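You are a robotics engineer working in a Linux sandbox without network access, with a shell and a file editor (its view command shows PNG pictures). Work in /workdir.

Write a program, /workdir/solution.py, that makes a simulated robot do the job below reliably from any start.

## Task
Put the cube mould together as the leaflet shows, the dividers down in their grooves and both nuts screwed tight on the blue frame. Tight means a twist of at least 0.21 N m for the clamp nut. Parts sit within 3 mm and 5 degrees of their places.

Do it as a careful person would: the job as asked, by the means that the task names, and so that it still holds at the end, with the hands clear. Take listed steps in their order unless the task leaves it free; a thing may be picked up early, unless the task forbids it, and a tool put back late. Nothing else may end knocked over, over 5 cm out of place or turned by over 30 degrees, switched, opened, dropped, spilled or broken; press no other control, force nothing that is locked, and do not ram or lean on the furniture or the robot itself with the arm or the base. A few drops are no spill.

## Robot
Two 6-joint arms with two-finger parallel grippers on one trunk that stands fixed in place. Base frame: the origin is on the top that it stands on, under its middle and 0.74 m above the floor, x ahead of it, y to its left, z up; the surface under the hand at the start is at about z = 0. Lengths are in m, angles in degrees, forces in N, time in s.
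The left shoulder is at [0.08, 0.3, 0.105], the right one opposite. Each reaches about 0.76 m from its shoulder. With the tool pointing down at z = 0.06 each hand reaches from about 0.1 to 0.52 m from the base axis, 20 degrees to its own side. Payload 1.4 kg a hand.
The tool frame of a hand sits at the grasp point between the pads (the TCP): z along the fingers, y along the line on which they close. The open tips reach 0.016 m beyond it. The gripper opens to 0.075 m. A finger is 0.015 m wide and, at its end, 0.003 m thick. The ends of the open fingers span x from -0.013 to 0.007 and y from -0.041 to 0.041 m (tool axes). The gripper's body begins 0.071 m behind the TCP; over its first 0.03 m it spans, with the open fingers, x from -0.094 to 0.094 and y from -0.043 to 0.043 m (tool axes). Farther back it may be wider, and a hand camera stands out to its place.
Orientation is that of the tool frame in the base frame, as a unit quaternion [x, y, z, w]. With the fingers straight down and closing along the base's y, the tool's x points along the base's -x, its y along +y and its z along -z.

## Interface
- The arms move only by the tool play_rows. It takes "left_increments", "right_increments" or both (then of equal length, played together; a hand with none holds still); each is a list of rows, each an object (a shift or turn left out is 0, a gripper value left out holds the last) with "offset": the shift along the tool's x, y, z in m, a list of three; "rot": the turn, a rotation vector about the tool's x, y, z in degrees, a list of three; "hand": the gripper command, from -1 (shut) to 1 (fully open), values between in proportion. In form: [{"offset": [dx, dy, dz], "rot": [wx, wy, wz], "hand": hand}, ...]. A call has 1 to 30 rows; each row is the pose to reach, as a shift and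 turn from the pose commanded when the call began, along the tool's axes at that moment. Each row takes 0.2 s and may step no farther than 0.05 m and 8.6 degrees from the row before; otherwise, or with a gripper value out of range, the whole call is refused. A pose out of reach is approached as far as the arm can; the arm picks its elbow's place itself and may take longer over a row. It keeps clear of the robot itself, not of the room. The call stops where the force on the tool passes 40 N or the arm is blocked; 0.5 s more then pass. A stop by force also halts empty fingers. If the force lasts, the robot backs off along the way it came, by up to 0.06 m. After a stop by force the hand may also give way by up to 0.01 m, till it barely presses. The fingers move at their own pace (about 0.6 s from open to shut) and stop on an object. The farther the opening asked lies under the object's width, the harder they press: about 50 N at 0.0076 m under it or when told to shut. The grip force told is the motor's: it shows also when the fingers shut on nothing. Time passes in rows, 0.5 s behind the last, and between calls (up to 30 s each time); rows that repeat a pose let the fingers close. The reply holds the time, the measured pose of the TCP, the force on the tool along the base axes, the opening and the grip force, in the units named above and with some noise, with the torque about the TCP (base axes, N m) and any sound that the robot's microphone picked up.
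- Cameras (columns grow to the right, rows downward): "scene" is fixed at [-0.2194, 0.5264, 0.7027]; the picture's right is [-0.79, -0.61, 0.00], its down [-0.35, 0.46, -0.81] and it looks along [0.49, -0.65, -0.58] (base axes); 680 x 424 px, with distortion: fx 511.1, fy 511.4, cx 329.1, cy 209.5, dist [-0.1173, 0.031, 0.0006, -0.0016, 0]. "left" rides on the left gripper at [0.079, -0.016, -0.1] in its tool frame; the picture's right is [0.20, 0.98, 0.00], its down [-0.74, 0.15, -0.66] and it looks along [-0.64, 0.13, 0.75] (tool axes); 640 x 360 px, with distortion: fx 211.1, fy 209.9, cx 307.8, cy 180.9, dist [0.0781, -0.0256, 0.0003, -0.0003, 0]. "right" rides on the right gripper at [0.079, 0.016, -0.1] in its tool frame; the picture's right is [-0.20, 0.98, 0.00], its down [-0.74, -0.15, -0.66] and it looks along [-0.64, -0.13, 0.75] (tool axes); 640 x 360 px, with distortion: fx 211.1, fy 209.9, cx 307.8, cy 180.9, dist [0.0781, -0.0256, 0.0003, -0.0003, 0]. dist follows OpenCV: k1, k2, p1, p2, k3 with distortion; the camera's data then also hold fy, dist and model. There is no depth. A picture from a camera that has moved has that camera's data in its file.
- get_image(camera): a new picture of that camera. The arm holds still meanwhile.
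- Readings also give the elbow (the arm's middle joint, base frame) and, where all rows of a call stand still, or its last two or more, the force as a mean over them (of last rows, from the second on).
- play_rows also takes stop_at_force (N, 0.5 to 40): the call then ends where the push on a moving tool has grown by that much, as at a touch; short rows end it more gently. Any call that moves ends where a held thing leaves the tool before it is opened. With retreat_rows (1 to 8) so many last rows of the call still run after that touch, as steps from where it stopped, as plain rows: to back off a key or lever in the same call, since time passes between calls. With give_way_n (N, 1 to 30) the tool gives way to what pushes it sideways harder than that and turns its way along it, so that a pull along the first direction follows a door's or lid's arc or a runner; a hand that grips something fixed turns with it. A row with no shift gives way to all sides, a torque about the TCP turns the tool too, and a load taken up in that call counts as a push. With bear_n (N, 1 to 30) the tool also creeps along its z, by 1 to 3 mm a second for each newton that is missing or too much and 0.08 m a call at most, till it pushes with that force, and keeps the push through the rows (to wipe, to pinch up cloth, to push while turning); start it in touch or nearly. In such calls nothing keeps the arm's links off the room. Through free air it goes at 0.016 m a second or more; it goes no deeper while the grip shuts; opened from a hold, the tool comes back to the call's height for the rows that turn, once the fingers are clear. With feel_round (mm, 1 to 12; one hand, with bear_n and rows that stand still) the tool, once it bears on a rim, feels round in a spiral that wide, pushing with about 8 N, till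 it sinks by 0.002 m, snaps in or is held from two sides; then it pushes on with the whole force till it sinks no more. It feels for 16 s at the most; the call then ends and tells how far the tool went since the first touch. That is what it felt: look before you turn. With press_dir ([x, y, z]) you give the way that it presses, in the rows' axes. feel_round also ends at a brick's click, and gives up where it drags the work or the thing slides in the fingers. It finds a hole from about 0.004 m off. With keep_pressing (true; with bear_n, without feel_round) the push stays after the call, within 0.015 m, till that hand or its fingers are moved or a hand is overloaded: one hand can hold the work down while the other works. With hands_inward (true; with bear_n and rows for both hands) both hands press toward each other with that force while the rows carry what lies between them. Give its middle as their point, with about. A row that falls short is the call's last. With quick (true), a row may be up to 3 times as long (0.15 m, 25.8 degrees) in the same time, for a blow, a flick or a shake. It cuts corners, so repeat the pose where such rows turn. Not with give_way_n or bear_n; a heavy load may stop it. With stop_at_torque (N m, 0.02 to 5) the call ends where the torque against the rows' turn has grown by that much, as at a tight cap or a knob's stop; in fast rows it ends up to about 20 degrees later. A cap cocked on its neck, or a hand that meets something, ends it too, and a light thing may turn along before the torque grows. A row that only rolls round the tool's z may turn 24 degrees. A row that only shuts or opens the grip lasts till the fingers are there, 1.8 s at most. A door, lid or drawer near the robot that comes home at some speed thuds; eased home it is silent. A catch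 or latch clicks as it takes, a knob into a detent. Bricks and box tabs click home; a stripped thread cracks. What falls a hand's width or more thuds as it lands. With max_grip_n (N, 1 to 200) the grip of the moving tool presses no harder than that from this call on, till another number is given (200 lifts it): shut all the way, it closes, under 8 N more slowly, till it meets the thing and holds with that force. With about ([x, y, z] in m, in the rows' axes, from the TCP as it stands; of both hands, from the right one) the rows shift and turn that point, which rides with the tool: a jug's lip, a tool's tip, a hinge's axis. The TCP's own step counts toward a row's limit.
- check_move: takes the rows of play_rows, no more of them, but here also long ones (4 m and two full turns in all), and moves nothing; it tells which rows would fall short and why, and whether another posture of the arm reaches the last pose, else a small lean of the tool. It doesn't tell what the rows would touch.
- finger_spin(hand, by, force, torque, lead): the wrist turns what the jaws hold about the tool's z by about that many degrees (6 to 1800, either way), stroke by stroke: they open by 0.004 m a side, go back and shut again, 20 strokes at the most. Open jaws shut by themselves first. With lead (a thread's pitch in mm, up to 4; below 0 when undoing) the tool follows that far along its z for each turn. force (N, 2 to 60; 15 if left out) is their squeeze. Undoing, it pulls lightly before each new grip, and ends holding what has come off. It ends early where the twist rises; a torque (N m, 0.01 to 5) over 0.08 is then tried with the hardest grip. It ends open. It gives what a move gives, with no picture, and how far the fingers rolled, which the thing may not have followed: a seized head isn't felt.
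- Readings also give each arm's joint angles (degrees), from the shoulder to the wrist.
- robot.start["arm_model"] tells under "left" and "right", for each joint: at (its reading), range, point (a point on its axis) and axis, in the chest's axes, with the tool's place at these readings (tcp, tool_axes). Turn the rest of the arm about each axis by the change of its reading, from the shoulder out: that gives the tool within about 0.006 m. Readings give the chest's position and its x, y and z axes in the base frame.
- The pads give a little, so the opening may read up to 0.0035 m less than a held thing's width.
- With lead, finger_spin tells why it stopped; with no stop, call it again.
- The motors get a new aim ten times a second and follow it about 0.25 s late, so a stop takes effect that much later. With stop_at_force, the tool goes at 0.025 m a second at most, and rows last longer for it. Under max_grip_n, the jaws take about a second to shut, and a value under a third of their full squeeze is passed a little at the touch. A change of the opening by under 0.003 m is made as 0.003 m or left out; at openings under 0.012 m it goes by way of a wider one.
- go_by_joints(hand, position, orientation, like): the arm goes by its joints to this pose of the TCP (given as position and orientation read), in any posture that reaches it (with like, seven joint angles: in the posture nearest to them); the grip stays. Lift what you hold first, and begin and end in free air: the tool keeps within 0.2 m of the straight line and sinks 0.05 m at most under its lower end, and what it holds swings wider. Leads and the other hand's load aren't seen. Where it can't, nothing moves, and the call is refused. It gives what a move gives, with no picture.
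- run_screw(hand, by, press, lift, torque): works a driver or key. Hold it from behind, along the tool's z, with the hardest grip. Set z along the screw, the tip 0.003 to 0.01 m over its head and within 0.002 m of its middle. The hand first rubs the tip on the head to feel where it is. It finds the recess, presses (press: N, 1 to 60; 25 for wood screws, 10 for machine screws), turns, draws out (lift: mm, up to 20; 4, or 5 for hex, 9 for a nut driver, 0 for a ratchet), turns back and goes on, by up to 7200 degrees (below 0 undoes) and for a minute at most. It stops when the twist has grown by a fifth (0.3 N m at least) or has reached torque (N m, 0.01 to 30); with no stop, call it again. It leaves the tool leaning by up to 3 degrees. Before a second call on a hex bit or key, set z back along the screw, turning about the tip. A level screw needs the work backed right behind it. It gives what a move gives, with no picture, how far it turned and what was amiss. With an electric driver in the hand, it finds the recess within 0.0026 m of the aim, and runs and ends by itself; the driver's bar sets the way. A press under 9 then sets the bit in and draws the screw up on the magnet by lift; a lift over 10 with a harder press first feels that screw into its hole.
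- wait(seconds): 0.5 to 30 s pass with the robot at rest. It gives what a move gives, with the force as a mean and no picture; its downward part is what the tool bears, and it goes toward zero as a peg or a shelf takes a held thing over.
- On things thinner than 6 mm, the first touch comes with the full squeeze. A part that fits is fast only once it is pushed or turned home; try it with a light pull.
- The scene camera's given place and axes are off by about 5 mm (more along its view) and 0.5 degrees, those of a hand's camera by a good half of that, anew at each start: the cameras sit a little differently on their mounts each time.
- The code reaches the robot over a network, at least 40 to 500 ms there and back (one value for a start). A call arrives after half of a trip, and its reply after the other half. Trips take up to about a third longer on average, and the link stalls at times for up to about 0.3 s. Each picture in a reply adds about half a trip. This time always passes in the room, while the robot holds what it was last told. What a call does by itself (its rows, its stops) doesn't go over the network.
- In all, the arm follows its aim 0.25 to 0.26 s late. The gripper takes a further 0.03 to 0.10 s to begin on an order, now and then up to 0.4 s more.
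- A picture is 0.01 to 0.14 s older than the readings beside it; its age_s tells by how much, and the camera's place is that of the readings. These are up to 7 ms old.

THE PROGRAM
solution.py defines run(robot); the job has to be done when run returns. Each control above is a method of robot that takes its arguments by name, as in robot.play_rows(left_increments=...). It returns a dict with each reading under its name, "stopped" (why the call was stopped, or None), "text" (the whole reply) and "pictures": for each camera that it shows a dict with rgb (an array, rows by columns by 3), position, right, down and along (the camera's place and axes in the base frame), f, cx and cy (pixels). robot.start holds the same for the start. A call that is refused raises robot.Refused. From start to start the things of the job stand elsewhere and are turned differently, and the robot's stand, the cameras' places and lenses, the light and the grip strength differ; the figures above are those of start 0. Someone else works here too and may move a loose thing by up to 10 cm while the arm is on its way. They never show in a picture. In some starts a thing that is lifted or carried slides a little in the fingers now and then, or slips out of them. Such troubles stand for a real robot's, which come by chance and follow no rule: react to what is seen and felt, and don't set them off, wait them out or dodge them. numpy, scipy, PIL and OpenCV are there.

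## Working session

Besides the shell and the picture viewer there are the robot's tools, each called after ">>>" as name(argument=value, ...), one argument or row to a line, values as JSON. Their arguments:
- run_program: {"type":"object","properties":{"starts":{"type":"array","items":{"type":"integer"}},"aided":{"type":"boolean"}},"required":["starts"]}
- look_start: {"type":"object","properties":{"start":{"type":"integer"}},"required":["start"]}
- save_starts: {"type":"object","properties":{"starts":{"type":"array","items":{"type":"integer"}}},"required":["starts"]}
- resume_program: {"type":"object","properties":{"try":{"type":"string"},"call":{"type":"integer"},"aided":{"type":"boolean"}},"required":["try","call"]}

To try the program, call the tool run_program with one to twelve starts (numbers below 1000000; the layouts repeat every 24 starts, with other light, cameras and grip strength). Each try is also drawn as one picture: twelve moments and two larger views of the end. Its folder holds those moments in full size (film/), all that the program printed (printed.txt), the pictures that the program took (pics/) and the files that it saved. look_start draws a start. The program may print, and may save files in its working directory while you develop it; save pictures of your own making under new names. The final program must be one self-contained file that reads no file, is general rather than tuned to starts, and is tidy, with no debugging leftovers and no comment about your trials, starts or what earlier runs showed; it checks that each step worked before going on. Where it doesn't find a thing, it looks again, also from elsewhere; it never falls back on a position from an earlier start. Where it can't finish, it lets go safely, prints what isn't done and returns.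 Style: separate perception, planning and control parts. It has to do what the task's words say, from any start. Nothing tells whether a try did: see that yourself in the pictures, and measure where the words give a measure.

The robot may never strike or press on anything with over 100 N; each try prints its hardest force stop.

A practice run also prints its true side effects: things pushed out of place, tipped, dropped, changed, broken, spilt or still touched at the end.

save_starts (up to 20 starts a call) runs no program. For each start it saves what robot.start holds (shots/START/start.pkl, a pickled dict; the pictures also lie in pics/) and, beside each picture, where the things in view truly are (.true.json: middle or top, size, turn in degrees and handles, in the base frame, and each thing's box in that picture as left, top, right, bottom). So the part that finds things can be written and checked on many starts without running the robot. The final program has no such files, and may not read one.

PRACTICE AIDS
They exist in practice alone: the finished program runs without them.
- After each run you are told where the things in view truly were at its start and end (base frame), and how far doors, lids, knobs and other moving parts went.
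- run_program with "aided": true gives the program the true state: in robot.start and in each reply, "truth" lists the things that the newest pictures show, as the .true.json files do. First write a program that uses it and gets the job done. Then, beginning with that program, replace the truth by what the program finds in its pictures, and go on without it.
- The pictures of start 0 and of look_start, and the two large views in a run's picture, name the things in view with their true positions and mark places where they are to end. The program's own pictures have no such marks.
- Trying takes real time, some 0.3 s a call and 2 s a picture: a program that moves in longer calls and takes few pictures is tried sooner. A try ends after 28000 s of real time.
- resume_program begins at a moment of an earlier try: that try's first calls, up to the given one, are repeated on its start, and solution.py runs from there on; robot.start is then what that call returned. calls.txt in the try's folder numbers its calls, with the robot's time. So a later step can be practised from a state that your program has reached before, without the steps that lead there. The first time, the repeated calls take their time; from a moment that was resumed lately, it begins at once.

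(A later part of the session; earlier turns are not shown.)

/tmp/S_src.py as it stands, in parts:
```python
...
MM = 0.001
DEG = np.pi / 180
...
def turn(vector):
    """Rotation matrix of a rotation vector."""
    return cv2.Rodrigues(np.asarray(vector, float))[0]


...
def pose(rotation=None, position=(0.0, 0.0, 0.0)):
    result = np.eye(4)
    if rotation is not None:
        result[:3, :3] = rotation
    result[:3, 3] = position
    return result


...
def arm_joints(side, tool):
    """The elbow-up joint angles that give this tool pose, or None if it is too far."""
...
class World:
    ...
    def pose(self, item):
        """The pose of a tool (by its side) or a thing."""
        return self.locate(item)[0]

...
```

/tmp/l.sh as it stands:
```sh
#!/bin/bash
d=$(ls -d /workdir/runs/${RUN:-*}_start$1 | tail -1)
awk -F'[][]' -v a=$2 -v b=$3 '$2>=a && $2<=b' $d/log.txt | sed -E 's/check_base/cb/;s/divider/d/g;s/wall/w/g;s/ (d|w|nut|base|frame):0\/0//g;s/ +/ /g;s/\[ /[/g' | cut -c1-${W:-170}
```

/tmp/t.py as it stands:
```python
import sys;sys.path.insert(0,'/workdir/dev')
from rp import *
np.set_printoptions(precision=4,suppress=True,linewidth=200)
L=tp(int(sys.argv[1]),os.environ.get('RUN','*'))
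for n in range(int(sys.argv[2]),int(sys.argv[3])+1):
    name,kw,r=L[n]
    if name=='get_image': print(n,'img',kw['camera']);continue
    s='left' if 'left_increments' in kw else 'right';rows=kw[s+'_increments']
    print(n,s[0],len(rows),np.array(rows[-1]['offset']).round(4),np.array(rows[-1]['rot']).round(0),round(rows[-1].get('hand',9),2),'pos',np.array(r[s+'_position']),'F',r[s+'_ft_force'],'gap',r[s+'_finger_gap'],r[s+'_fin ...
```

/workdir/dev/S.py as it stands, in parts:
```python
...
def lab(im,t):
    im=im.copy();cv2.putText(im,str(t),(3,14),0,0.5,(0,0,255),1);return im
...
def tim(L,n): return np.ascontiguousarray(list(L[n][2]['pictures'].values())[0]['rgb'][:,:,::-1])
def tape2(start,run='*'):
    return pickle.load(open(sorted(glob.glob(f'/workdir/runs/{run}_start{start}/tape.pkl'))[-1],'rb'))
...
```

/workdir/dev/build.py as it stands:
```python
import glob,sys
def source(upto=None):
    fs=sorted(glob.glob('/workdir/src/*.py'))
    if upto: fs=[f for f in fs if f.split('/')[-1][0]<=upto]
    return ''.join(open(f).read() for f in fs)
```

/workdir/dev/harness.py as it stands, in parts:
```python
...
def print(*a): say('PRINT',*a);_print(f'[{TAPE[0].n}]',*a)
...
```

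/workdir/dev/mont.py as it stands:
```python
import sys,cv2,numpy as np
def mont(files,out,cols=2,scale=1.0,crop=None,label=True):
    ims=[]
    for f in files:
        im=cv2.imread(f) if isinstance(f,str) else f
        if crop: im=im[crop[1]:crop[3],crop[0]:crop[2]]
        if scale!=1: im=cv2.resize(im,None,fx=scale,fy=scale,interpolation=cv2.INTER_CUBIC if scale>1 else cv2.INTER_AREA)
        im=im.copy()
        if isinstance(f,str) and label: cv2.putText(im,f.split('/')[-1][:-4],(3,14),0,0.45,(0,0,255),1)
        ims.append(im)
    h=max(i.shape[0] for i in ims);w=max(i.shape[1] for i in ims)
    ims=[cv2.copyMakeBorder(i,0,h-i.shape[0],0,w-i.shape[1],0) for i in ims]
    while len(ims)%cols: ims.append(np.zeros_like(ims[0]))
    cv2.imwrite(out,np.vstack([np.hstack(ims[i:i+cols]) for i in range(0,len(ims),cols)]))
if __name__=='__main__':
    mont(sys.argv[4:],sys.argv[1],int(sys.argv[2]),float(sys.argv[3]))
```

>>> run_program(
  starts=[72,73,74,75,76,77,78,79,80,81,82,83],
  aided=true,
)

```text
start 72: the program ran to its end; ended at 1250 s after 572 calls; force stops 0; side effects: none; picture: runs/021_start72/film.png
truly, at the start (base frame, m): mould base middle [0.215, -0.244, 0.047], turned -106.0 degrees; grooved wall middle [0.313, 0.184, 0.025], turned 15.0 degrees; grooved wall middle [0.232, 0.069, 0.025], turned -7.0 degrees; mould divider middle [0.281, -0.502, 0.035], turned -126.0 degrees; mould divider middle [0.255, -0.537, 0.035], turned -126.0 degrees; mould divider middle [0.23, -0.573, 0.035], turned -126.0 degrees; mould divider middle [0.204, -0.608, 0.035], turned -126.0 degrees; filling frame middle [0.415, -0.386, 0.006], turned -100.0 degrees; clamp nut middle [0.405, 0.025, 0.008], turned -39.0 degrees; clamp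 nut middle [0.4, -0.168, 0.008], turned 137.0 degrees; leaflet middle [0.598, -0.259, 0.133], turned -91.0 degrees; divider holder middle [0.242, -0.555, 0.011], turned -126.0 degrees
truly, at the end (base frame, m): mould base middle [0.215, -0.244, 0.047], turned -106.0 degrees; grooved wall middle [0.183, -0.235, 0.037], turned 74.0 degrees; grooved wall middle [0.247, -0.254, 0.037], turned -106.0 degrees; mould divider middle [0.207, -0.271, 0.037], turned -107.0 degrees; mould divider middle [0.222, -0.218, 0.037], turned -107.0 degrees; filling frame middle [0.215, -0.244, 0.068], turned 74.0 degrees; clamp nut middle [0.181, -0.36, 0.082], turned -150.0 degrees; clamp nut middle [0.248, -0.129, 0.082], turned 73.0 degrees; divider holder middle [0.242, -0.555, 0.011], turned -126.0 degrees
[572] The mould is assembled.

start 73: the program ran to its end; ended at 1244 s after 596 calls; force stops 0; side effects: none; picture: runs/021_start73/film.png
truly, at the start (base frame, m): mould base middle [0.333, -0.265, 0.047], turned 133.0 degrees; grooved wall middle [0.503, 0.125, 0.025], turned -15.0 degrees; grooved wall middle [0.138, 0.014, 0.025], turned -99.0 degrees; mould divider middle [0.195, -0.5, 0.035], turned -67.0 degrees; mould divider middle [0.213, -0.541, 0.035], turned -67.0 degrees; mould divider middle [0.23, -0.581, 0.035], turned -67.0 degrees; filling frame middle [0.377, -0.597, 0.006], turned -72.0 degrees; clamp nut middle [0.451, -0.045, 0.008], turned -11.0 degrees; clamp nut middle [0.341, -0.022, 0.008], turned 24.0 degrees; leaflet middle [0.604, -0.25, 0.133], turned -90.0 degrees; divider holder middle [0.204, -0.52, 0.011], turned -67.0 degrees
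truly, at the end (base frame, m): mould base middle [0.333, -0.265, 0.047], turned 133.0 degrees; grooved wall middle [0.357, -0.242, 0.037], turned -47.0 degrees; grooved wall middle [0.309, -0.288, 0.037], turned 133.0 degrees; mould divider middle [0.315, -0.244, 0.037], turned -47.0 degrees; mould divider middle [0.353, -0.285, 0.037], turned -46.0 degrees; mould divider middle [0.391, -0.326, 0.037], turned -46.0 degrees; mould divider middle [0.277, -0.203, 0.037], turned -47.0 degrees; filling frame middle [0.333, -0.265, 0.068], turned -47.0 degrees; clamp nut middle [0.415, -0.353, 0.082], turned -104.0 degrees; clamp nut middle [0.252, -0.177, 0.082], turned 10.0 degrees; divider holder middle [0.203, -0.519, 0.011], turned -67.0 degrees
[596] The mould is assembled.

start 74: the program ran to its end; ended at 1437 s after 663 calls; force stops 0; side effects: none; picture: runs/021_start74/film.png
truly, at the start (base frame, m): mould base middle [0.395, 0.221, 0.047], turned 22.0 degrees; grooved wall middle [0.707, 0.228, 0.025], turned 153.0 degrees; grooved wall middle [0.495, 0.543, 0.025], turned -175.0 degrees; mould divider middle [0.219, 0.097, 0.035], turned -132.0 degrees; mould divider middle [0.19, 0.064, 0.035], turned -132.0 degrees; mould divider middle [0.16, 0.031, 0.035], turned -132.0 degrees; mould divider middle [0.131, -0.001, 0.035], turned -132.0 degrees; filling frame middle [0.202, -0.123, 0.006], turned -135.0 degrees; clamp nut middle [0.33, 0.384, 0.008], turned 43.0 degrees; clamp nut middle [0.586, 0.324, 0.008], turned 46.0 degrees; leaflet middle [0.535, -0.027, 0.133], turned -138.0 degrees; divider holder middle [0.175, 0.048, 0.011], turned -132.0 degrees
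truly, at the end (base frame, m): mould base middle [0.395, 0.221, 0.047], turned 22.0 degrees; grooved wall middle [0.383, 0.252, 0.037], turned 22.0 degrees; grooved wall middle [0.408, 0.191, 0.037], turned -158.0 degrees; mould divider middle [0.421, 0.231, 0.037], turned -157.0 degrees; mould divider middle [0.473, 0.252, 0.037], turned -158.0 degrees; mould divider middle [0.369, 0.211, 0.037], turned -157.0 degrees; mould divider middle [0.317, 0.19, 0.037], turned -158.0 degrees; filling frame middle [0.395, 0.221, 0.068], turned 22.0 degrees; clamp nut middle [0.284, 0.177, 0.082], turned 35.0 degrees; clamp nut middle [0.507, 0.266, 0.082], turned 127.0 degrees
[663] The mould is assembled.

start 75: the program ran to its end; ended at 1659 s after 833 calls; force stops 0; side effects: none; picture: runs/021_start75/film.png
truly, at the start (base frame, m): mould base middle [0.274, -0.324, 0.047], turned 8.0 degrees; grooved wall middle [0.444, 0.089, 0.025], turned -39.0 degrees; grooved wall middle [0.145, 0.009, 0.025], turned -70.0 degrees; mould divider middle [0.18, -0.465, 0.035], turned -66.0 degrees; mould divider middle [0.197, -0.505, 0.035], turned -66.0 degrees; mould divider middle [0.215, -0.546, 0.035], turned -66.0 degrees; mould divider middle [0.233, -0.586, 0.035], turned -66.0 degrees; filling frame middle [0.528, -0.602, 0.006], turned -39.0 degrees; clamp nut middle [0.38, -0.145, 0.008], turned -175.0 degrees; clamp nut middle [0.386, -0.196, 0.008], turned 111.0 degrees; leaflet middle [0.604, -0.253, 0.133], turned -88.0 degrees; divider holder middle [0.206, -0.525, 0.011], turned -66.0 degrees
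truly, at the end (base frame, m): mould base middle [0.274, -0.324, 0.047], turned 8.0 degrees; grooved wall middle [0.269, -0.291, 0.037], turned 8.0 degrees; grooved wall middle [0.279, -0.356, 0.037], turned -172.0 degrees; mould divider middle [0.302, -0.32, 0.037], turned -172.0 degrees; mould divider middle [0.246, -0.327, 0.037], turned 8.0 degrees; mould divider middle [0.357, -0.312, 0.037], turned 8.0 degrees; filling frame middle [0.274, -0.324, 0.068], turned 8.0 degrees; clamp nut middle [0.392, -0.307, 0.082], turned -11.0 degrees; clamp nut middle [0.155, -0.341, 0.082], turned 5.0 degrees; divider holder middle [0.206, -0.525, 0.011], turned -66.0 degrees
[833] The mould is assembled.

start 76: the program ran to its end; ended at 1370 s after 636 calls; force stops 0; side effects: none; picture: runs/021_start76/film.png
truly, at the start (base frame, m): mould base middle [0.238, -0.1, 0.047], turned 157.0 degrees; grooved wall middle [0.351, 0.144, 0.025], turned -119.0 degrees; grooved wall middle [0.229, 0.213, 0.025], turned 104.0 degrees; mould divider middle [0.256, -0.283, 0.035], turned -81.0 degrees; mould divider middle [0.263, -0.326, 0.035], turned -81.0 degrees; mould divider middle [0.27, -0.37, 0.035], turned -81.0 degrees; mould divider middle [0.276, -0.413, 0.035], turned -81.0 degrees; filling frame middle [0.42, -0.514, 0.006], turned -176.0 degrees; clamp nut middle [0.091, 0.128, 0.008], turned 178.0 degrees; divider holder middle [0.266, -0.348, 0.011], turned -81.0 degrees; leaflet middle [0.546, -0.078, 0.133], turned -93.0 degrees
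truly, at the end (base frame, m): mould base middle [0.238, -0.1, 0.047], turned 157.0 degrees; grooved wall middle [0.251, -0.07, 0.037], turned -23.0 degrees; grooved wall middle [0.225, -0.131, 0.037], turned 157.0 degrees; mould divider middle [0.315, -0.134, 0.037], turned -24.0 degrees; mould divider middle [0.263, -0.112, 0.037], turned -23.0 degrees; mould divider middle [0.212, -0.089, 0.037], turned -24.0 degrees; filling frame middle [0.239, -0.1, 0.068], turned 157.0 degrees; clamp nut middle [0.128, -0.053, 0.082], turned -153.0 degrees; clamp nut middle [0.348, -0.148, 0.082], turned -137.0 degrees; divider holder middle [0.266, -0.348, 0.011], turned -81.0 degrees
[636] The mould is assembled.

start 77: the program ran to its end; ended at 771 s after 360 calls; force stops 0; side effects: none; picture: runs/021_start77/film.png
truly, at the start (base frame, m): mould base middle [0.311, -0.266, 0.047], turned 131.0 degrees; grooved wall middle [0.488, 0.106, 0.025], turned 170.0 degrees; grooved wall middle [0.127, 0.086, 0.025], turned 86.0 degrees; mould divider middle [0.196, -0.483, 0.035], turned -124.0 degrees; mould divider middle [0.172, -0.519, 0.035], turned -124.0 degrees; mould divider middle [0.147, -0.556, 0.035], turned -124.0 degrees; mould divider middle [0.123, -0.593, 0.035], turned -124.0 degrees; filling frame middle [0.465, -0.593, 0.006], turned 26.0 degrees; clamp nut middle [0.287, -0.021, 0.008], turned 34.0 degrees; clamp nut middle [0.269, -0.081, 0.008], turned -156.0 degrees; leaflet middle [0.567, -0.242, 0.133], turned -90.0 degrees; divider holder middle [0.16, -0.538, 0.011], turned -124.0 degrees
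truly, at the end (base frame, m): mould base middle [0.311, -0.266, 0.047], turned 131.0 degrees; grooved wall middle [0.287, -0.288, 0.037], turned 131.0 degrees; grooved wall middle [0.336, -0.245, 0.037], turned -49.0 degrees; mould divider middle [0.197, -0.482, 0.035], turned -123.0 degrees; mould divider middle [0.172, -0.519, 0.035], turned -124.0 degrees; mould divider middle [0.147, -0.556, 0.035], turned -124.0 degrees; mould divider middle [0.123, -0.593, 0.035], turned -124.0 degrees; filling frame middle [0.465, -0.593, 0.006], turned 26.0 degrees; clamp nut middle [0.287, -0.021, 0.008], turned 34.0 degrees; clamp nut middle [0.269, -0.081, 0.008], turned -156.0 degrees; divider holder middle [0.16, -0.538, 0.011], turned -124.0 degrees
[122] Trouble: the right arm was stopped: stopped in row 6 (right hand): the held thing left the tool; the commanded pose is now the measured one
[359] Giving up: a divider is not to be seen
[360] Not done: a divider is not in its place; a divider is not in its place; a divider is not in its place; a divider is not in its place; a frame is not in its place; a nut is not in its place; a nut is not in its place

start 78: the program ran to its end; ended at 1231 s after 571 calls; force stops 0; side effects: none; picture: runs/021_start78/film.png
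truly, at the start (base frame, m): mould base middle [0.255, -0.07, 0.047], turned -76.0 degrees; grooved wall middle [0.405, 0.237, 0.025], turned 169.0 degrees; grooved wall middle [0.231, 0.258, 0.025], turned -88.0 degrees; mould divider middle [0.231, -0.303, 0.035], turned -113.0 degrees; mould divider middle [0.213, -0.343, 0.035], turned -113.0 degrees; mould divider middle [0.196, -0.384, 0.035], turned -113.0 degrees; mould divider middle [0.179, -0.424, 0.035], turned -113.0 degrees; filling frame middle [0.504, -0.424, 0.006], turned -143.0 degrees; clamp nut middle [0.156, 0.138, 0.008], turned -92.0 degrees; clamp nut middle [0.387, -0.049, 0.008], turned -168.0 degrees; divider holder middle [0.205, -0.364, 0.011], turned -113.0 degrees; leaflet middle [0.605, -0.058, 0.133], turned -89.0 degrees
truly, at the end (base frame, m): mould base middle [0.255, -0.07, 0.047], turned -76.0 degrees; grooved wall middle [0.223, -0.078, 0.037], turned 104.0 degrees; grooved wall middle [0.287, -0.061, 0.037], turned -75.0 degrees; mould divider middle [0.234, 0.011, 0.037], turned -75.0 degrees; mould divider middle [0.276, -0.151, 0.037], turned -75.0 degrees; mould divider middle [0.263, -0.097, 0.037], turned -75.0 degrees; mould divider middle [0.248, -0.042, 0.037], turned -75.0 degrees; filling frame middle [0.255, -0.07, 0.068], turned -76.0 degrees; clamp nut middle [0.225, 0.047, 0.082], turned 53.0 degrees; clamp nut middle [0.285, -0.186, 0.082], turned -111.0 degrees; divider holder middle [0.205, -0.364, 0.011], turned -113.0 degrees
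[571] The mould is assembled.

start 79: the program ran to its end; ended at 1391 s after 607 calls; force stops 0; side effects: none; picture: runs/021_start79/film.png
truly, at the start (base frame, m): mould base middle [0.304, -0.065, 0.047], turned -95.0 degrees; grooved wall middle [0.232, 0.256, 0.025], turned 85.0 degrees; grooved wall middle [0.44, 0.267, 0.025], turned -4.0 degrees; mould divider middle [0.232, -0.255, 0.035], turned -103.0 degrees; mould divider middle [0.222, -0.298, 0.035], turned -103.0 degrees; mould divider middle [0.212, -0.341, 0.035], turned -103.0 degrees; mould divider middle [0.202, -0.384, 0.035], turned -103.0 degrees; filling frame middle [0.374, -0.45, 0.006], turned -92.0 degrees; clamp nut middle [0.409, -0.094, 0.008], turned 112.0 degrees; clamp nut middle [0.091, 0.116, 0.008], turned 162.0 degrees; divider holder middle [0.217, -0.32, 0.011], turned -103.0 degrees; leaflet middle [0.601, -0.037, 0.133], turned -93.0 degrees
truly, at the end (base frame, m): mould base middle [0.304, -0.065, 0.047], turned -95.0 degrees; grooved wall middle [0.271, -0.063, 0.037], turned 85.0 degrees; grooved wall middle [0.337, -0.068, 0.037], turned -95.0 degrees; mould divider middle [0.311, 0.019, 0.037], turned -95.0 degrees; mould divider middle [0.306, -0.038, 0.037], turned -95.0 degrees; mould divider middle [0.296, -0.149, 0.037], turned -95.0 degrees; mould divider middle [0.301, -0.093, 0.037], turned -95.0 degrees; filling frame middle [0.304, -0.066, 0.068], turned 85.0 degrees; clamp nut middle [0.293, -0.185, 0.082], turned -67.0 degrees; clamp nut middle [0.314, 0.054, 0.082], turned -31.0 degrees; divider holder middle [0.217, -0.32, 0.011], turned -103.0 degrees
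[117] Trouble: the holder is not where it was
[607] The mould is assembled.

start 80: the program ran to its end; ended at 1591 s after 667 calls; force stops 0; side effects: none; picture: runs/021_start80/film.png
truly, at the start (base frame, m): mould base middle [0.242, 0.115, 0.047], turned 160.0 degrees; grooved wall middle [0.449, 0.169, 0.025], turned 97.0 degrees; grooved wall middle [0.253, 0.383, 0.025], turned 4.0 degrees; mould divider middle [0.26, -0.171, 0.035], turned -90.0 degrees; mould divider middle [0.261, -0.215, 0.035], turned -90.0 degrees; mould divider middle [0.261, -0.259, 0.035], turned -90.0 degrees; mould divider middle [0.261, -0.303, 0.035], turned -90.0 degrees; filling frame middle [0.456, -0.366, 0.006], turned 138.0 degrees; clamp nut middle [0.506, 0.409, 0.008], turned 156.0 degrees; clamp nut middle [0.361, 0.312, 0.008], turned 3.0 degrees; divider holder middle [0.261, -0.237, 0.011], turned -90.0 degrees; leaflet middle [0.601, 0.147, 0.133], turned -88.0 degrees
truly, at the end (base frame, m): mould base middle [0.242, 0.115, 0.047], turned 160.0 degrees; grooved wall middle [0.231, 0.084, 0.037], turned 160.0 degrees; grooved wall middle [0.254, 0.146, 0.037], turned -20.0 degrees; mould divider middle [0.163, 0.144, 0.037], turned -20.0 degrees; mould divider middle [0.269, 0.105, 0.037], turned -21.0 degrees; mould divider middle [0.321, 0.085, 0.037], turned -20.0 degrees; mould divider middle [0.215, 0.124, 0.037], turned -20.0 degrees; filling frame middle [0.243, 0.115, 0.068], turned 160.0 degrees; clamp nut middle [0.13, 0.156, 0.082], turned 34.0 degrees; clamp nut middle [0.355, 0.073, 0.082], turned 30.0 degrees; divider holder middle [0.261, -0.237, 0.011], turned -90.0 degrees
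[129] Trouble: the holder is not where it was
[667] The mould is assembled.

start 81: the program ran to its end; ended at 1010 s after 420 calls; force stops 0; side effects: none; picture: runs/021_start81/film.png
truly, at the start (base frame, m): mould base middle [0.239, -0.02, 0.047], turned 83.0 degrees; grooved wall middle [0.369, 0.382, 0.025], turned 113.0 degrees; grooved wall middle [0.109, 0.064, 0.025], turned 95.0 degrees; mould divider middle [0.231, -0.216, 0.035], turned -73.0 degrees; mould divider middle [0.243, -0.258, 0.035], turned -73.0 degrees; mould divider middle [0.256, -0.301, 0.035], turned -73.0 degrees; mould divider middle [0.268, -0.343, 0.035], turned -73.0 degrees; filling frame middle [0.458, -0.369, 0.006], turned -71.0 degrees; clamp nut middle [0.233, 0.213, 0.008], turned -41.0 degrees; clamp nut middle [0.403, 0.089, 0.008], turned -95.0 degrees; divider holder middle [0.249, -0.279, 0.011], turned -73.0 degrees; leaflet middle [0.559, 0.001, 0.133], turned -90.0 degrees
truly, at the end (base frame, m): mould base middle [0.239, -0.02, 0.047], turned 83.0 degrees; grooved wall middle [0.272, -0.025, 0.037], turned -97.0 degrees; grooved wall middle [0.206, -0.017, 0.037], turned 83.0 degrees; mould divider middle [0.231, -0.216, 0.035], turned -73.0 degrees; mould divider middle [0.246, -0.258, 0.035], turned -73.0 degrees; mould divider middle [0.256, -0.301, 0.035], turned -73.0 degrees; mould divider middle [0.268, -0.343, 0.035], turned -73.0 degrees; filling frame middle [0.458, -0.369, 0.006], turned -71.0 degrees; clamp nut middle [0.233, 0.213, 0.008], turned -41.0 degrees; clamp nut middle [0.403, 0.089, 0.008], turned -95.0 degrees; divider holder middle [0.249, -0.279, 0.011], turned -73.0 degrees
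[99] Trouble: the right arm was stopped: stopped in row 6 (right hand): the held thing left the tool; the commanded pose is now the measured one
[195] Trouble: the right arm was stopped: stopped in row 7 (right hand): the arm was blocked; the commanded pose is now the measured one
[419] Giving up: a divider is not to be seen
[420] Not done: a divider is not in its place; a divider is not in its place; a divider is not in its place; a divider is not in its place; a frame is not in its place; a nut is not in its place; a nut is not in its place

start 82: the program ran to its end; ended at 1274 s after 586 calls; force stops 0; side effects: none; picture: runs/021_start82/film.png
truly, at the start (base frame, m): mould base middle [0.295, -0.058, 0.047], turned 72.0 degrees; grooved wall middle [0.42, 0.206, 0.025], turned 89.0 degrees; grooved wall middle [0.217, 0.229, 0.025], turned -106.0 degrees; mould divider middle [0.264, -0.302, 0.035], turned -95.0 degrees; mould divider middle [0.26, -0.346, 0.035], turned -95.0 degrees; mould divider middle [0.257, -0.39, 0.035], turned -95.0 degrees; mould divider middle [0.253, -0.433, 0.035], turned -95.0 degrees; filling frame middle [0.468, -0.38, 0.006], turned -3.0 degrees; clamp nut middle [0.309, 0.149, 0.008], turned 120.0 degrees; clamp nut middle [0.546, 0.235, 0.008], turned 31.0 degrees; divider holder middle [0.259, -0.368, 0.011], turned -95.0 degrees; leaflet middle [0.572, -0.098, 0.133], turned -92.0 degrees
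truly, at the end (base frame, m): mould base middle [0.295, -0.058, 0.047], turned 72.0 degrees; grooved wall middle [0.264, -0.048, 0.037], turned 72.0 degrees; grooved wall middle [0.326, -0.069, 0.037], turned -108.0 degrees; mould divider middle [0.304, -0.031, 0.037], turned 72.0 degrees; mould divider middle [0.321, 0.022, 0.037], turned -108.0 degrees; mould divider middle [0.286, -0.085, 0.037], turned -108.0 degrees; mould divider middle [0.269, -0.138, 0.037], turned -108.0 degrees; filling frame middle [0.296, -0.058, 0.068], turned 72.0 degrees; clamp nut middle [0.259, -0.173, 0.082], turned 44.0 degrees; clamp nut middle [0.332, 0.056, 0.082], turned -175.0 degrees; divider holder middle [0.259, -0.368, 0.011], turned -95.0 degrees
[586] The mould is assembled.

start 83: the program ran to its end; ended at 1300 s after 602 calls; force stops 0; side effects: none; picture: runs/021_start83/film.png
truly, at the start (base frame, m): mould base middle [0.296, -0.095, 0.047], turned 101.0 degrees; grooved wall middle [0.454, 0.23, 0.025], turned -162.0 degrees; grooved wall middle [0.223, 0.252, 0.025], turned -88.0 degrees; mould divider middle [0.153, -0.394, 0.035], turned -59.0 degrees; mould divider middle [0.176, -0.432, 0.035], turned -59.0 degrees; mould divider middle [0.198, -0.47, 0.035], turned -59.0 degrees; mould divider middle [0.22, -0.508, 0.035], turned -59.0 degrees; filling frame middle [0.388, -0.564, 0.006], turned -90.0 degrees; clamp nut middle [0.137, 0.01, 0.008], turned -24.0 degrees; clamp nut middle [0.103, -0.091, 0.008], turned -133.0 degrees; divider holder middle [0.187, -0.451, 0.011], turned -59.0 degrees; leaflet middle [0.547, -0.057, 0.133], turned -98.0 degrees
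truly, at the end (base frame, m): mould base middle [0.296, -0.095, 0.047], turned 101.0 degrees; grooved wall middle [0.264, -0.102, 0.037], turned 101.0 degrees; grooved wall middle [0.329, -0.089, 0.037], turned -79.0 degrees; mould divider middle [0.302, -0.123, 0.037], turned -79.0 degrees; mould divider middle [0.291, -0.068, 0.037], turned -79.0 degrees; mould divider middle [0.28, -0.013, 0.037], turned -79.0 degrees; mould divider middle [0.313, -0.178, 0.037], turned -79.0 degrees; filling frame middle [0.297, -0.096, 0.068], turned 101.0 degrees; clamp nut middle [0.32, -0.213, 0.082], turned 150.0 degrees; clamp nut middle [0.273, 0.022, 0.082], turned -119.0 degrees; divider holder middle [0.187, -0.451, 0.011], turned -59.0 degrees
[602] The mould is assembled.
```

```bash
cd /workdir; export OMP_NUM_THREADS=1; W=170 /tmp/l.sh 81 92 420 | head -20; python3 /tmp/t.py 81 97 101; python3 /tmp/t.py 81 191 197; python3 /tmp/t.py 77 120 124; python3 /tmp/t.py 54 197 200; python3 /tmp/t.py 71 59 62; for s in 72 73 74 75 76 78 79 80 82 83; do echo $s $(grep -c "work_in False" runs/021_start$s/log.txt) $(grep -c "load False" runs/021_start$s/log.txt) $(grep -c "\-> table" runs/021_start$s/log.txt) $(grep "tighten" runs/021_start$s/log.txt | sed 's/.*(//;s/)//;s/np.float64//' | tr '\n' ' ') $(tail -1 runs/021_start$s/log.txt); done
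```

```text
[93] spot right holder (0.245,-0.282,-0.000,-73) [0.9 4.3 -0. -0. 0. -0.2]
[99] PRINT Trouble: the right arm was stopped: stopped in row 6 (right hand): the held thing left the tool; the commanded pose is now the measured one
[101] search ['d']
[195] PRINT Trouble: the right arm was stopped: stopped in row 7 (right hand): the arm was blocked; the commanded pose is now the measured one
[195] search ['d']
[419] search ['d']
[419] PRINT Giving up: a d is not to be seen
[420] PRINT Not done: a d is not in its place; a d is not in its place; a d is not in its place; a d is not in its place; a frame is not in its place; a nut is not in its
[420] cpu 152
97 r 2 [ 0.0002 -0.0003  0.0039] [ 0. -0. -0.] 9 pos [ 0.2408 -0.2565  0.0544] F [0.2, 0.3, -0.6] gap 0.0218 0.1 
98 r 4 [0. 0. 0.] [0. 0. 0.] -1.0 pos [ 0.2406 -0.256   0.054 ] F [-0.2, 0.1, 1.0] gap 0.0055 59.6 
99 r 6 [-0.004   0.0017 -0.0432] [0. 0. 0.] 9 pos [ 0.2391 -0.2567  0.0944] F [-0.5, -0.5, -0.9] gap 0.0 46.3 stopped in row 6 (right hand): the held thing left the tool; the commanded pose is now the measured one
100 r 4 [0. 0. 0.] [0. 0. 0.] -0.68 pos [ 0.2392 -0.2571  0.0942] F [0.4, -0.3, -0.3] gap 0.012 0.0 
101 r 6 [-0.0045  0.0016 -0.0496] [ 0. -0.  0.] 9 pos [ 0.2384 -0.2568  0.1429] F [-0.4, -0.4, -0.3] gap 0.012 0.0 
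191 img left
192 l 16 [-0.3819  0.1302 -0.1727] [ 50. -24. -50.] 9 pos [0.5081 0.182  0.1992] F [-0.2, -0.9, 0.4] gap 0.0744 0.1 
193 img left
194 l 20 [ 0.0447  0.4267 -0.3769] [-41. -27. -34.] 1.0 pos [0.0841 0.5627 0.1844] F [0.6, 0.5, 1.0] gap 0.0744 0.1 
195 r 15 [-0.1444  0.4004  0.0594] [-48.  23.  53.] 9 pos [ 0.2416 -0.6496  0.1555] F [1.6, -5.7, 2.7] gap 0.0747 0.2 stopped in row 7 (right hand): the arm was blocked; the commanded pose is now the measured one
196 l 2 [-0.0033 -0.0016  0.0013] [ 0. -0.  0.] 9 pos [0.0855 0.5654 0.1838] F [0.6, -0.1, 0.4] gap 0.0744 0.0 
197 r 2 [ 0. -0. -0.] [0. 0. 0.] 9 pos [ 0.2412 -0.65    0.1553] F [-0.4, 0.2, 0.3] gap 0.0747 0.0 
120 r 2 [0.0013 0.0011 0.0004] [-0.  0. -0.] 9 pos [ 0.1885 -0.4915  0.0575] F [-0.7, -0.5, 0.3] gap 0.0218 0.0 
121 r 4 [0. 0. 0.] [0. 0. 0.] -1.0 pos [ 0.1889 -0.491   0.0574] F [0.0, 0.9, 0.6] gap 0.0054 57.4 
122 r 6 [-0.0064 -0.0026 -0.0414] [-0.  0.  0.] 9 pos [ 0.189  -0.4907  0.0978] F [-1.9, 1.6, -2.6] gap 0.0 45.0 stopped in row 6 (right hand): the held thing left the tool; the commanded pose is now the measured one
123 r 4 [0. 0. 0.] [0. 0. 0.] -0.68 pos [ 0.1892 -0.4911  0.098 ] F [0.1, 0.5, 0.1] gap 0.0122 0.0 
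124 r 7 [-0.0067 -0.0024 -0.0497] [ 0. -0. -0.] 9 pos [ 0.1898 -0.4905  0.1467] F [0.0, -0.3, -0.5] gap 0.0122 0.1 
197 r 2 [-0.0006 -0.0001 -0.0009] [ 0. -0. -0.] 9 pos [ 0.2289 -0.3035  0.056 ] F [0.5, 0.9, -0.3] gap 0.0217 0.0 
198 r 4 [0. 0. 0.] [0. 0. 0.] -1.0 pos [ 0.2291 -0.3031  0.0561] F [-0.6, 0.0, 1.0] gap 0.0053 58.2 
199 r 6 [-0.0066  0.0011 -0.0415] [-0.  0. -0.] 9 pos [ 0.229  -0.3027  0.0961] F [-0.7, 0.3, -0.9] gap 0.0 44.5 stopped in row 6 (right hand): the held thing left the tool; the commanded pose is now the measured one
200 r 4 [0. 0. 0.] [0. 0. 0.] -0.68 pos [ 0.2289 -0.3028  0.0959] F [0.0, -0.2, -0.3] gap 0.0122 0.1 
59 r 4 [0. 0. 0.] [0. 0. 0.] -1.0 pos [ 0.1474 -0.0816  0.0354] F [0.2, -1.8, -0.5] gap 0.0158 50.1 
60 r 6 [-0.0033 -0.0002 -0.0436] [ 0. -0. -0.] 9 pos [ 0.1479 -0.082   0.0704] F [0.2, 0.6, -5.1] gap 0.0158 50.2 
61 r 6 [-0.0138 -0.1072 -0.0034] [2. 0. 2.] 9 pos [ 0.2535 -0.0789  0.082 ] F [-1.7, -0.1, 0.1] gap 0.0 36.8 stopped in row 6 (right hand): the held thing left the tool; the commanded pose is now the measured one
62 r 4 [0. 0. 0.] [0. 0. 0.] -0.68 pos [ 0.2532 -0.0785  0.0822] F [0.1, -0.7, 0.2] gap 0.0119 0.1 
72 0 0 1 0.39) 0.45) 0.43) 0.46) [572] cpu 74
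73 0 0 1 0.38) 0.64) 0.61) 0.72) [596] cpu 75
74 0 0 1 0.45) 0.54) 0.56) 0.6) [663] cpu 80
75 1 0 1 0.42) 0.56) 0.53) 0.54) [833] cpu 107
76 0 0 0 0.51) 0.61) 0.53) 0.51) [636] cpu 78
78 0 0 0 0.44) 0.54) 0.48) 0.46) [571] cpu 74
79 0 0 0 0.33) 0.56) 0.45) 0.44) [607] cpu 81
80 0 0 1 0.5) 0.51) 0.5) 0.52) [667] cpu 104
82 0 0 0 0.42) 0.6) 0.51) 0.41) [586] cpu 86
83 0 0 0 0.4) 0.63) 0.57) 0.62) [602] cpu 79
```

```bash
cd /workdir && export OMP_NUM_THREADS=1; python3 - <<'E'
import sys;sys.path.insert(0,'dev')
from S import *
np.set_printoptions(precision=0,suppress=True)
L=tape2(81)
def meas(r,s='right'): return pose(Rotation.from_quat(r[s+'_orientation']).as_matrix(),r[s+'_position'])
T0=meas(L[194][2]);print(arm_joints('right',T0)/DEG,L[194][2]['right_joint angles'],L[194][2]['clock'])
for row in L[195][1]['right_increments'][:9]:
    T=T0@pose(turn(np.array(row['rot'])*DEG),row['offset']);print(arm_joints('right',T)/DEG,T[:3,3]/MM)
print(arm_joints('right',meas(L[195][2]))/DEG,L[195][2]['right_joint angles'],L[195][2]['clock'])
print(L[195][2]['text'][-300:])
import glob
n=0
for f in glob.glob('runs/0[12][0-9]_*/printed.txt'):
    for l in open(f):
        if 'blocked' in l: print(f,l[:100])
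E
```

```text
[-85.   4.  -4.  -5.   0.  -1.] [-84.9, 4.1, 0.0, 86.4, 84.7, 89.9, 0.5] 456.1
[-82.   7.  -5. -10.   3.  -9.] [ 114. -582.  173.]
[-80.  10.  -6. -14.   6. -16.] [ 144. -603.  166.]
[-78.  13.  -7. -18.   9. -24.] [ 176. -622.  160.]
[-75.  16.  -9. -22.  12. -32.] [ 209. -639.  154.]
[-73.  19. -10. -26.  15. -39.] [ 243. -654.  150.]
[-70.  22. -12. -30.  18. -47.] [ 277. -666.  147.]
[-68.  25. -13. -35.  22. -56.] [ 315. -676.  144.]
[-65.  28. -15. -39.  25. -64.] [ 353. -682.  142.]
[-63.  32. -16. -44.  28. -73.] [ 390. -686.  141.]
[-73.  18. -10. -25.  15. -40.] [-72.9, 18.0, 0.0, 79.7, 65.1, 74.7, 39.7] 458.3
 tool's z of: [80.0, -160.0]
the right forearm leant on something, up to 13 N
chest position: [0.0001, -0.0001, 0.105]
chest axes: [[1.0, 0.0001, 0.0], [-0.0001, 1.0, 0.0], [0.0, 0.0, 1.0]]
stops so far: 1
stopped in row 7 (right hand): the arm was blocked; the commanded pose is now the measured one
runs/021_start81/printed.txt [195] Trouble: the right arm was stopped: stopped in row 7 (right hand): the arm was blocked; the co
```

```bash
cd /workdir && export OMP_NUM_THREADS=1; python3 - <<'E'
import sys;sys.path.insert(0,'dev')
from S import *
ims=[]
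for s,n0 in((54,201),(77,124),(81,101),(71,63)):
    L=tape2(s);K=[n for n in range(n0,len(L)) if L[n][0]=='get_image' and L[n][1]['camera']!='scene'][:1]
    for n in K: ims.append(lab(tim(L,n),f'{s}/{n}'))
mont(ims,'pics/m.png',2)
E
```

```text
(no output)
```

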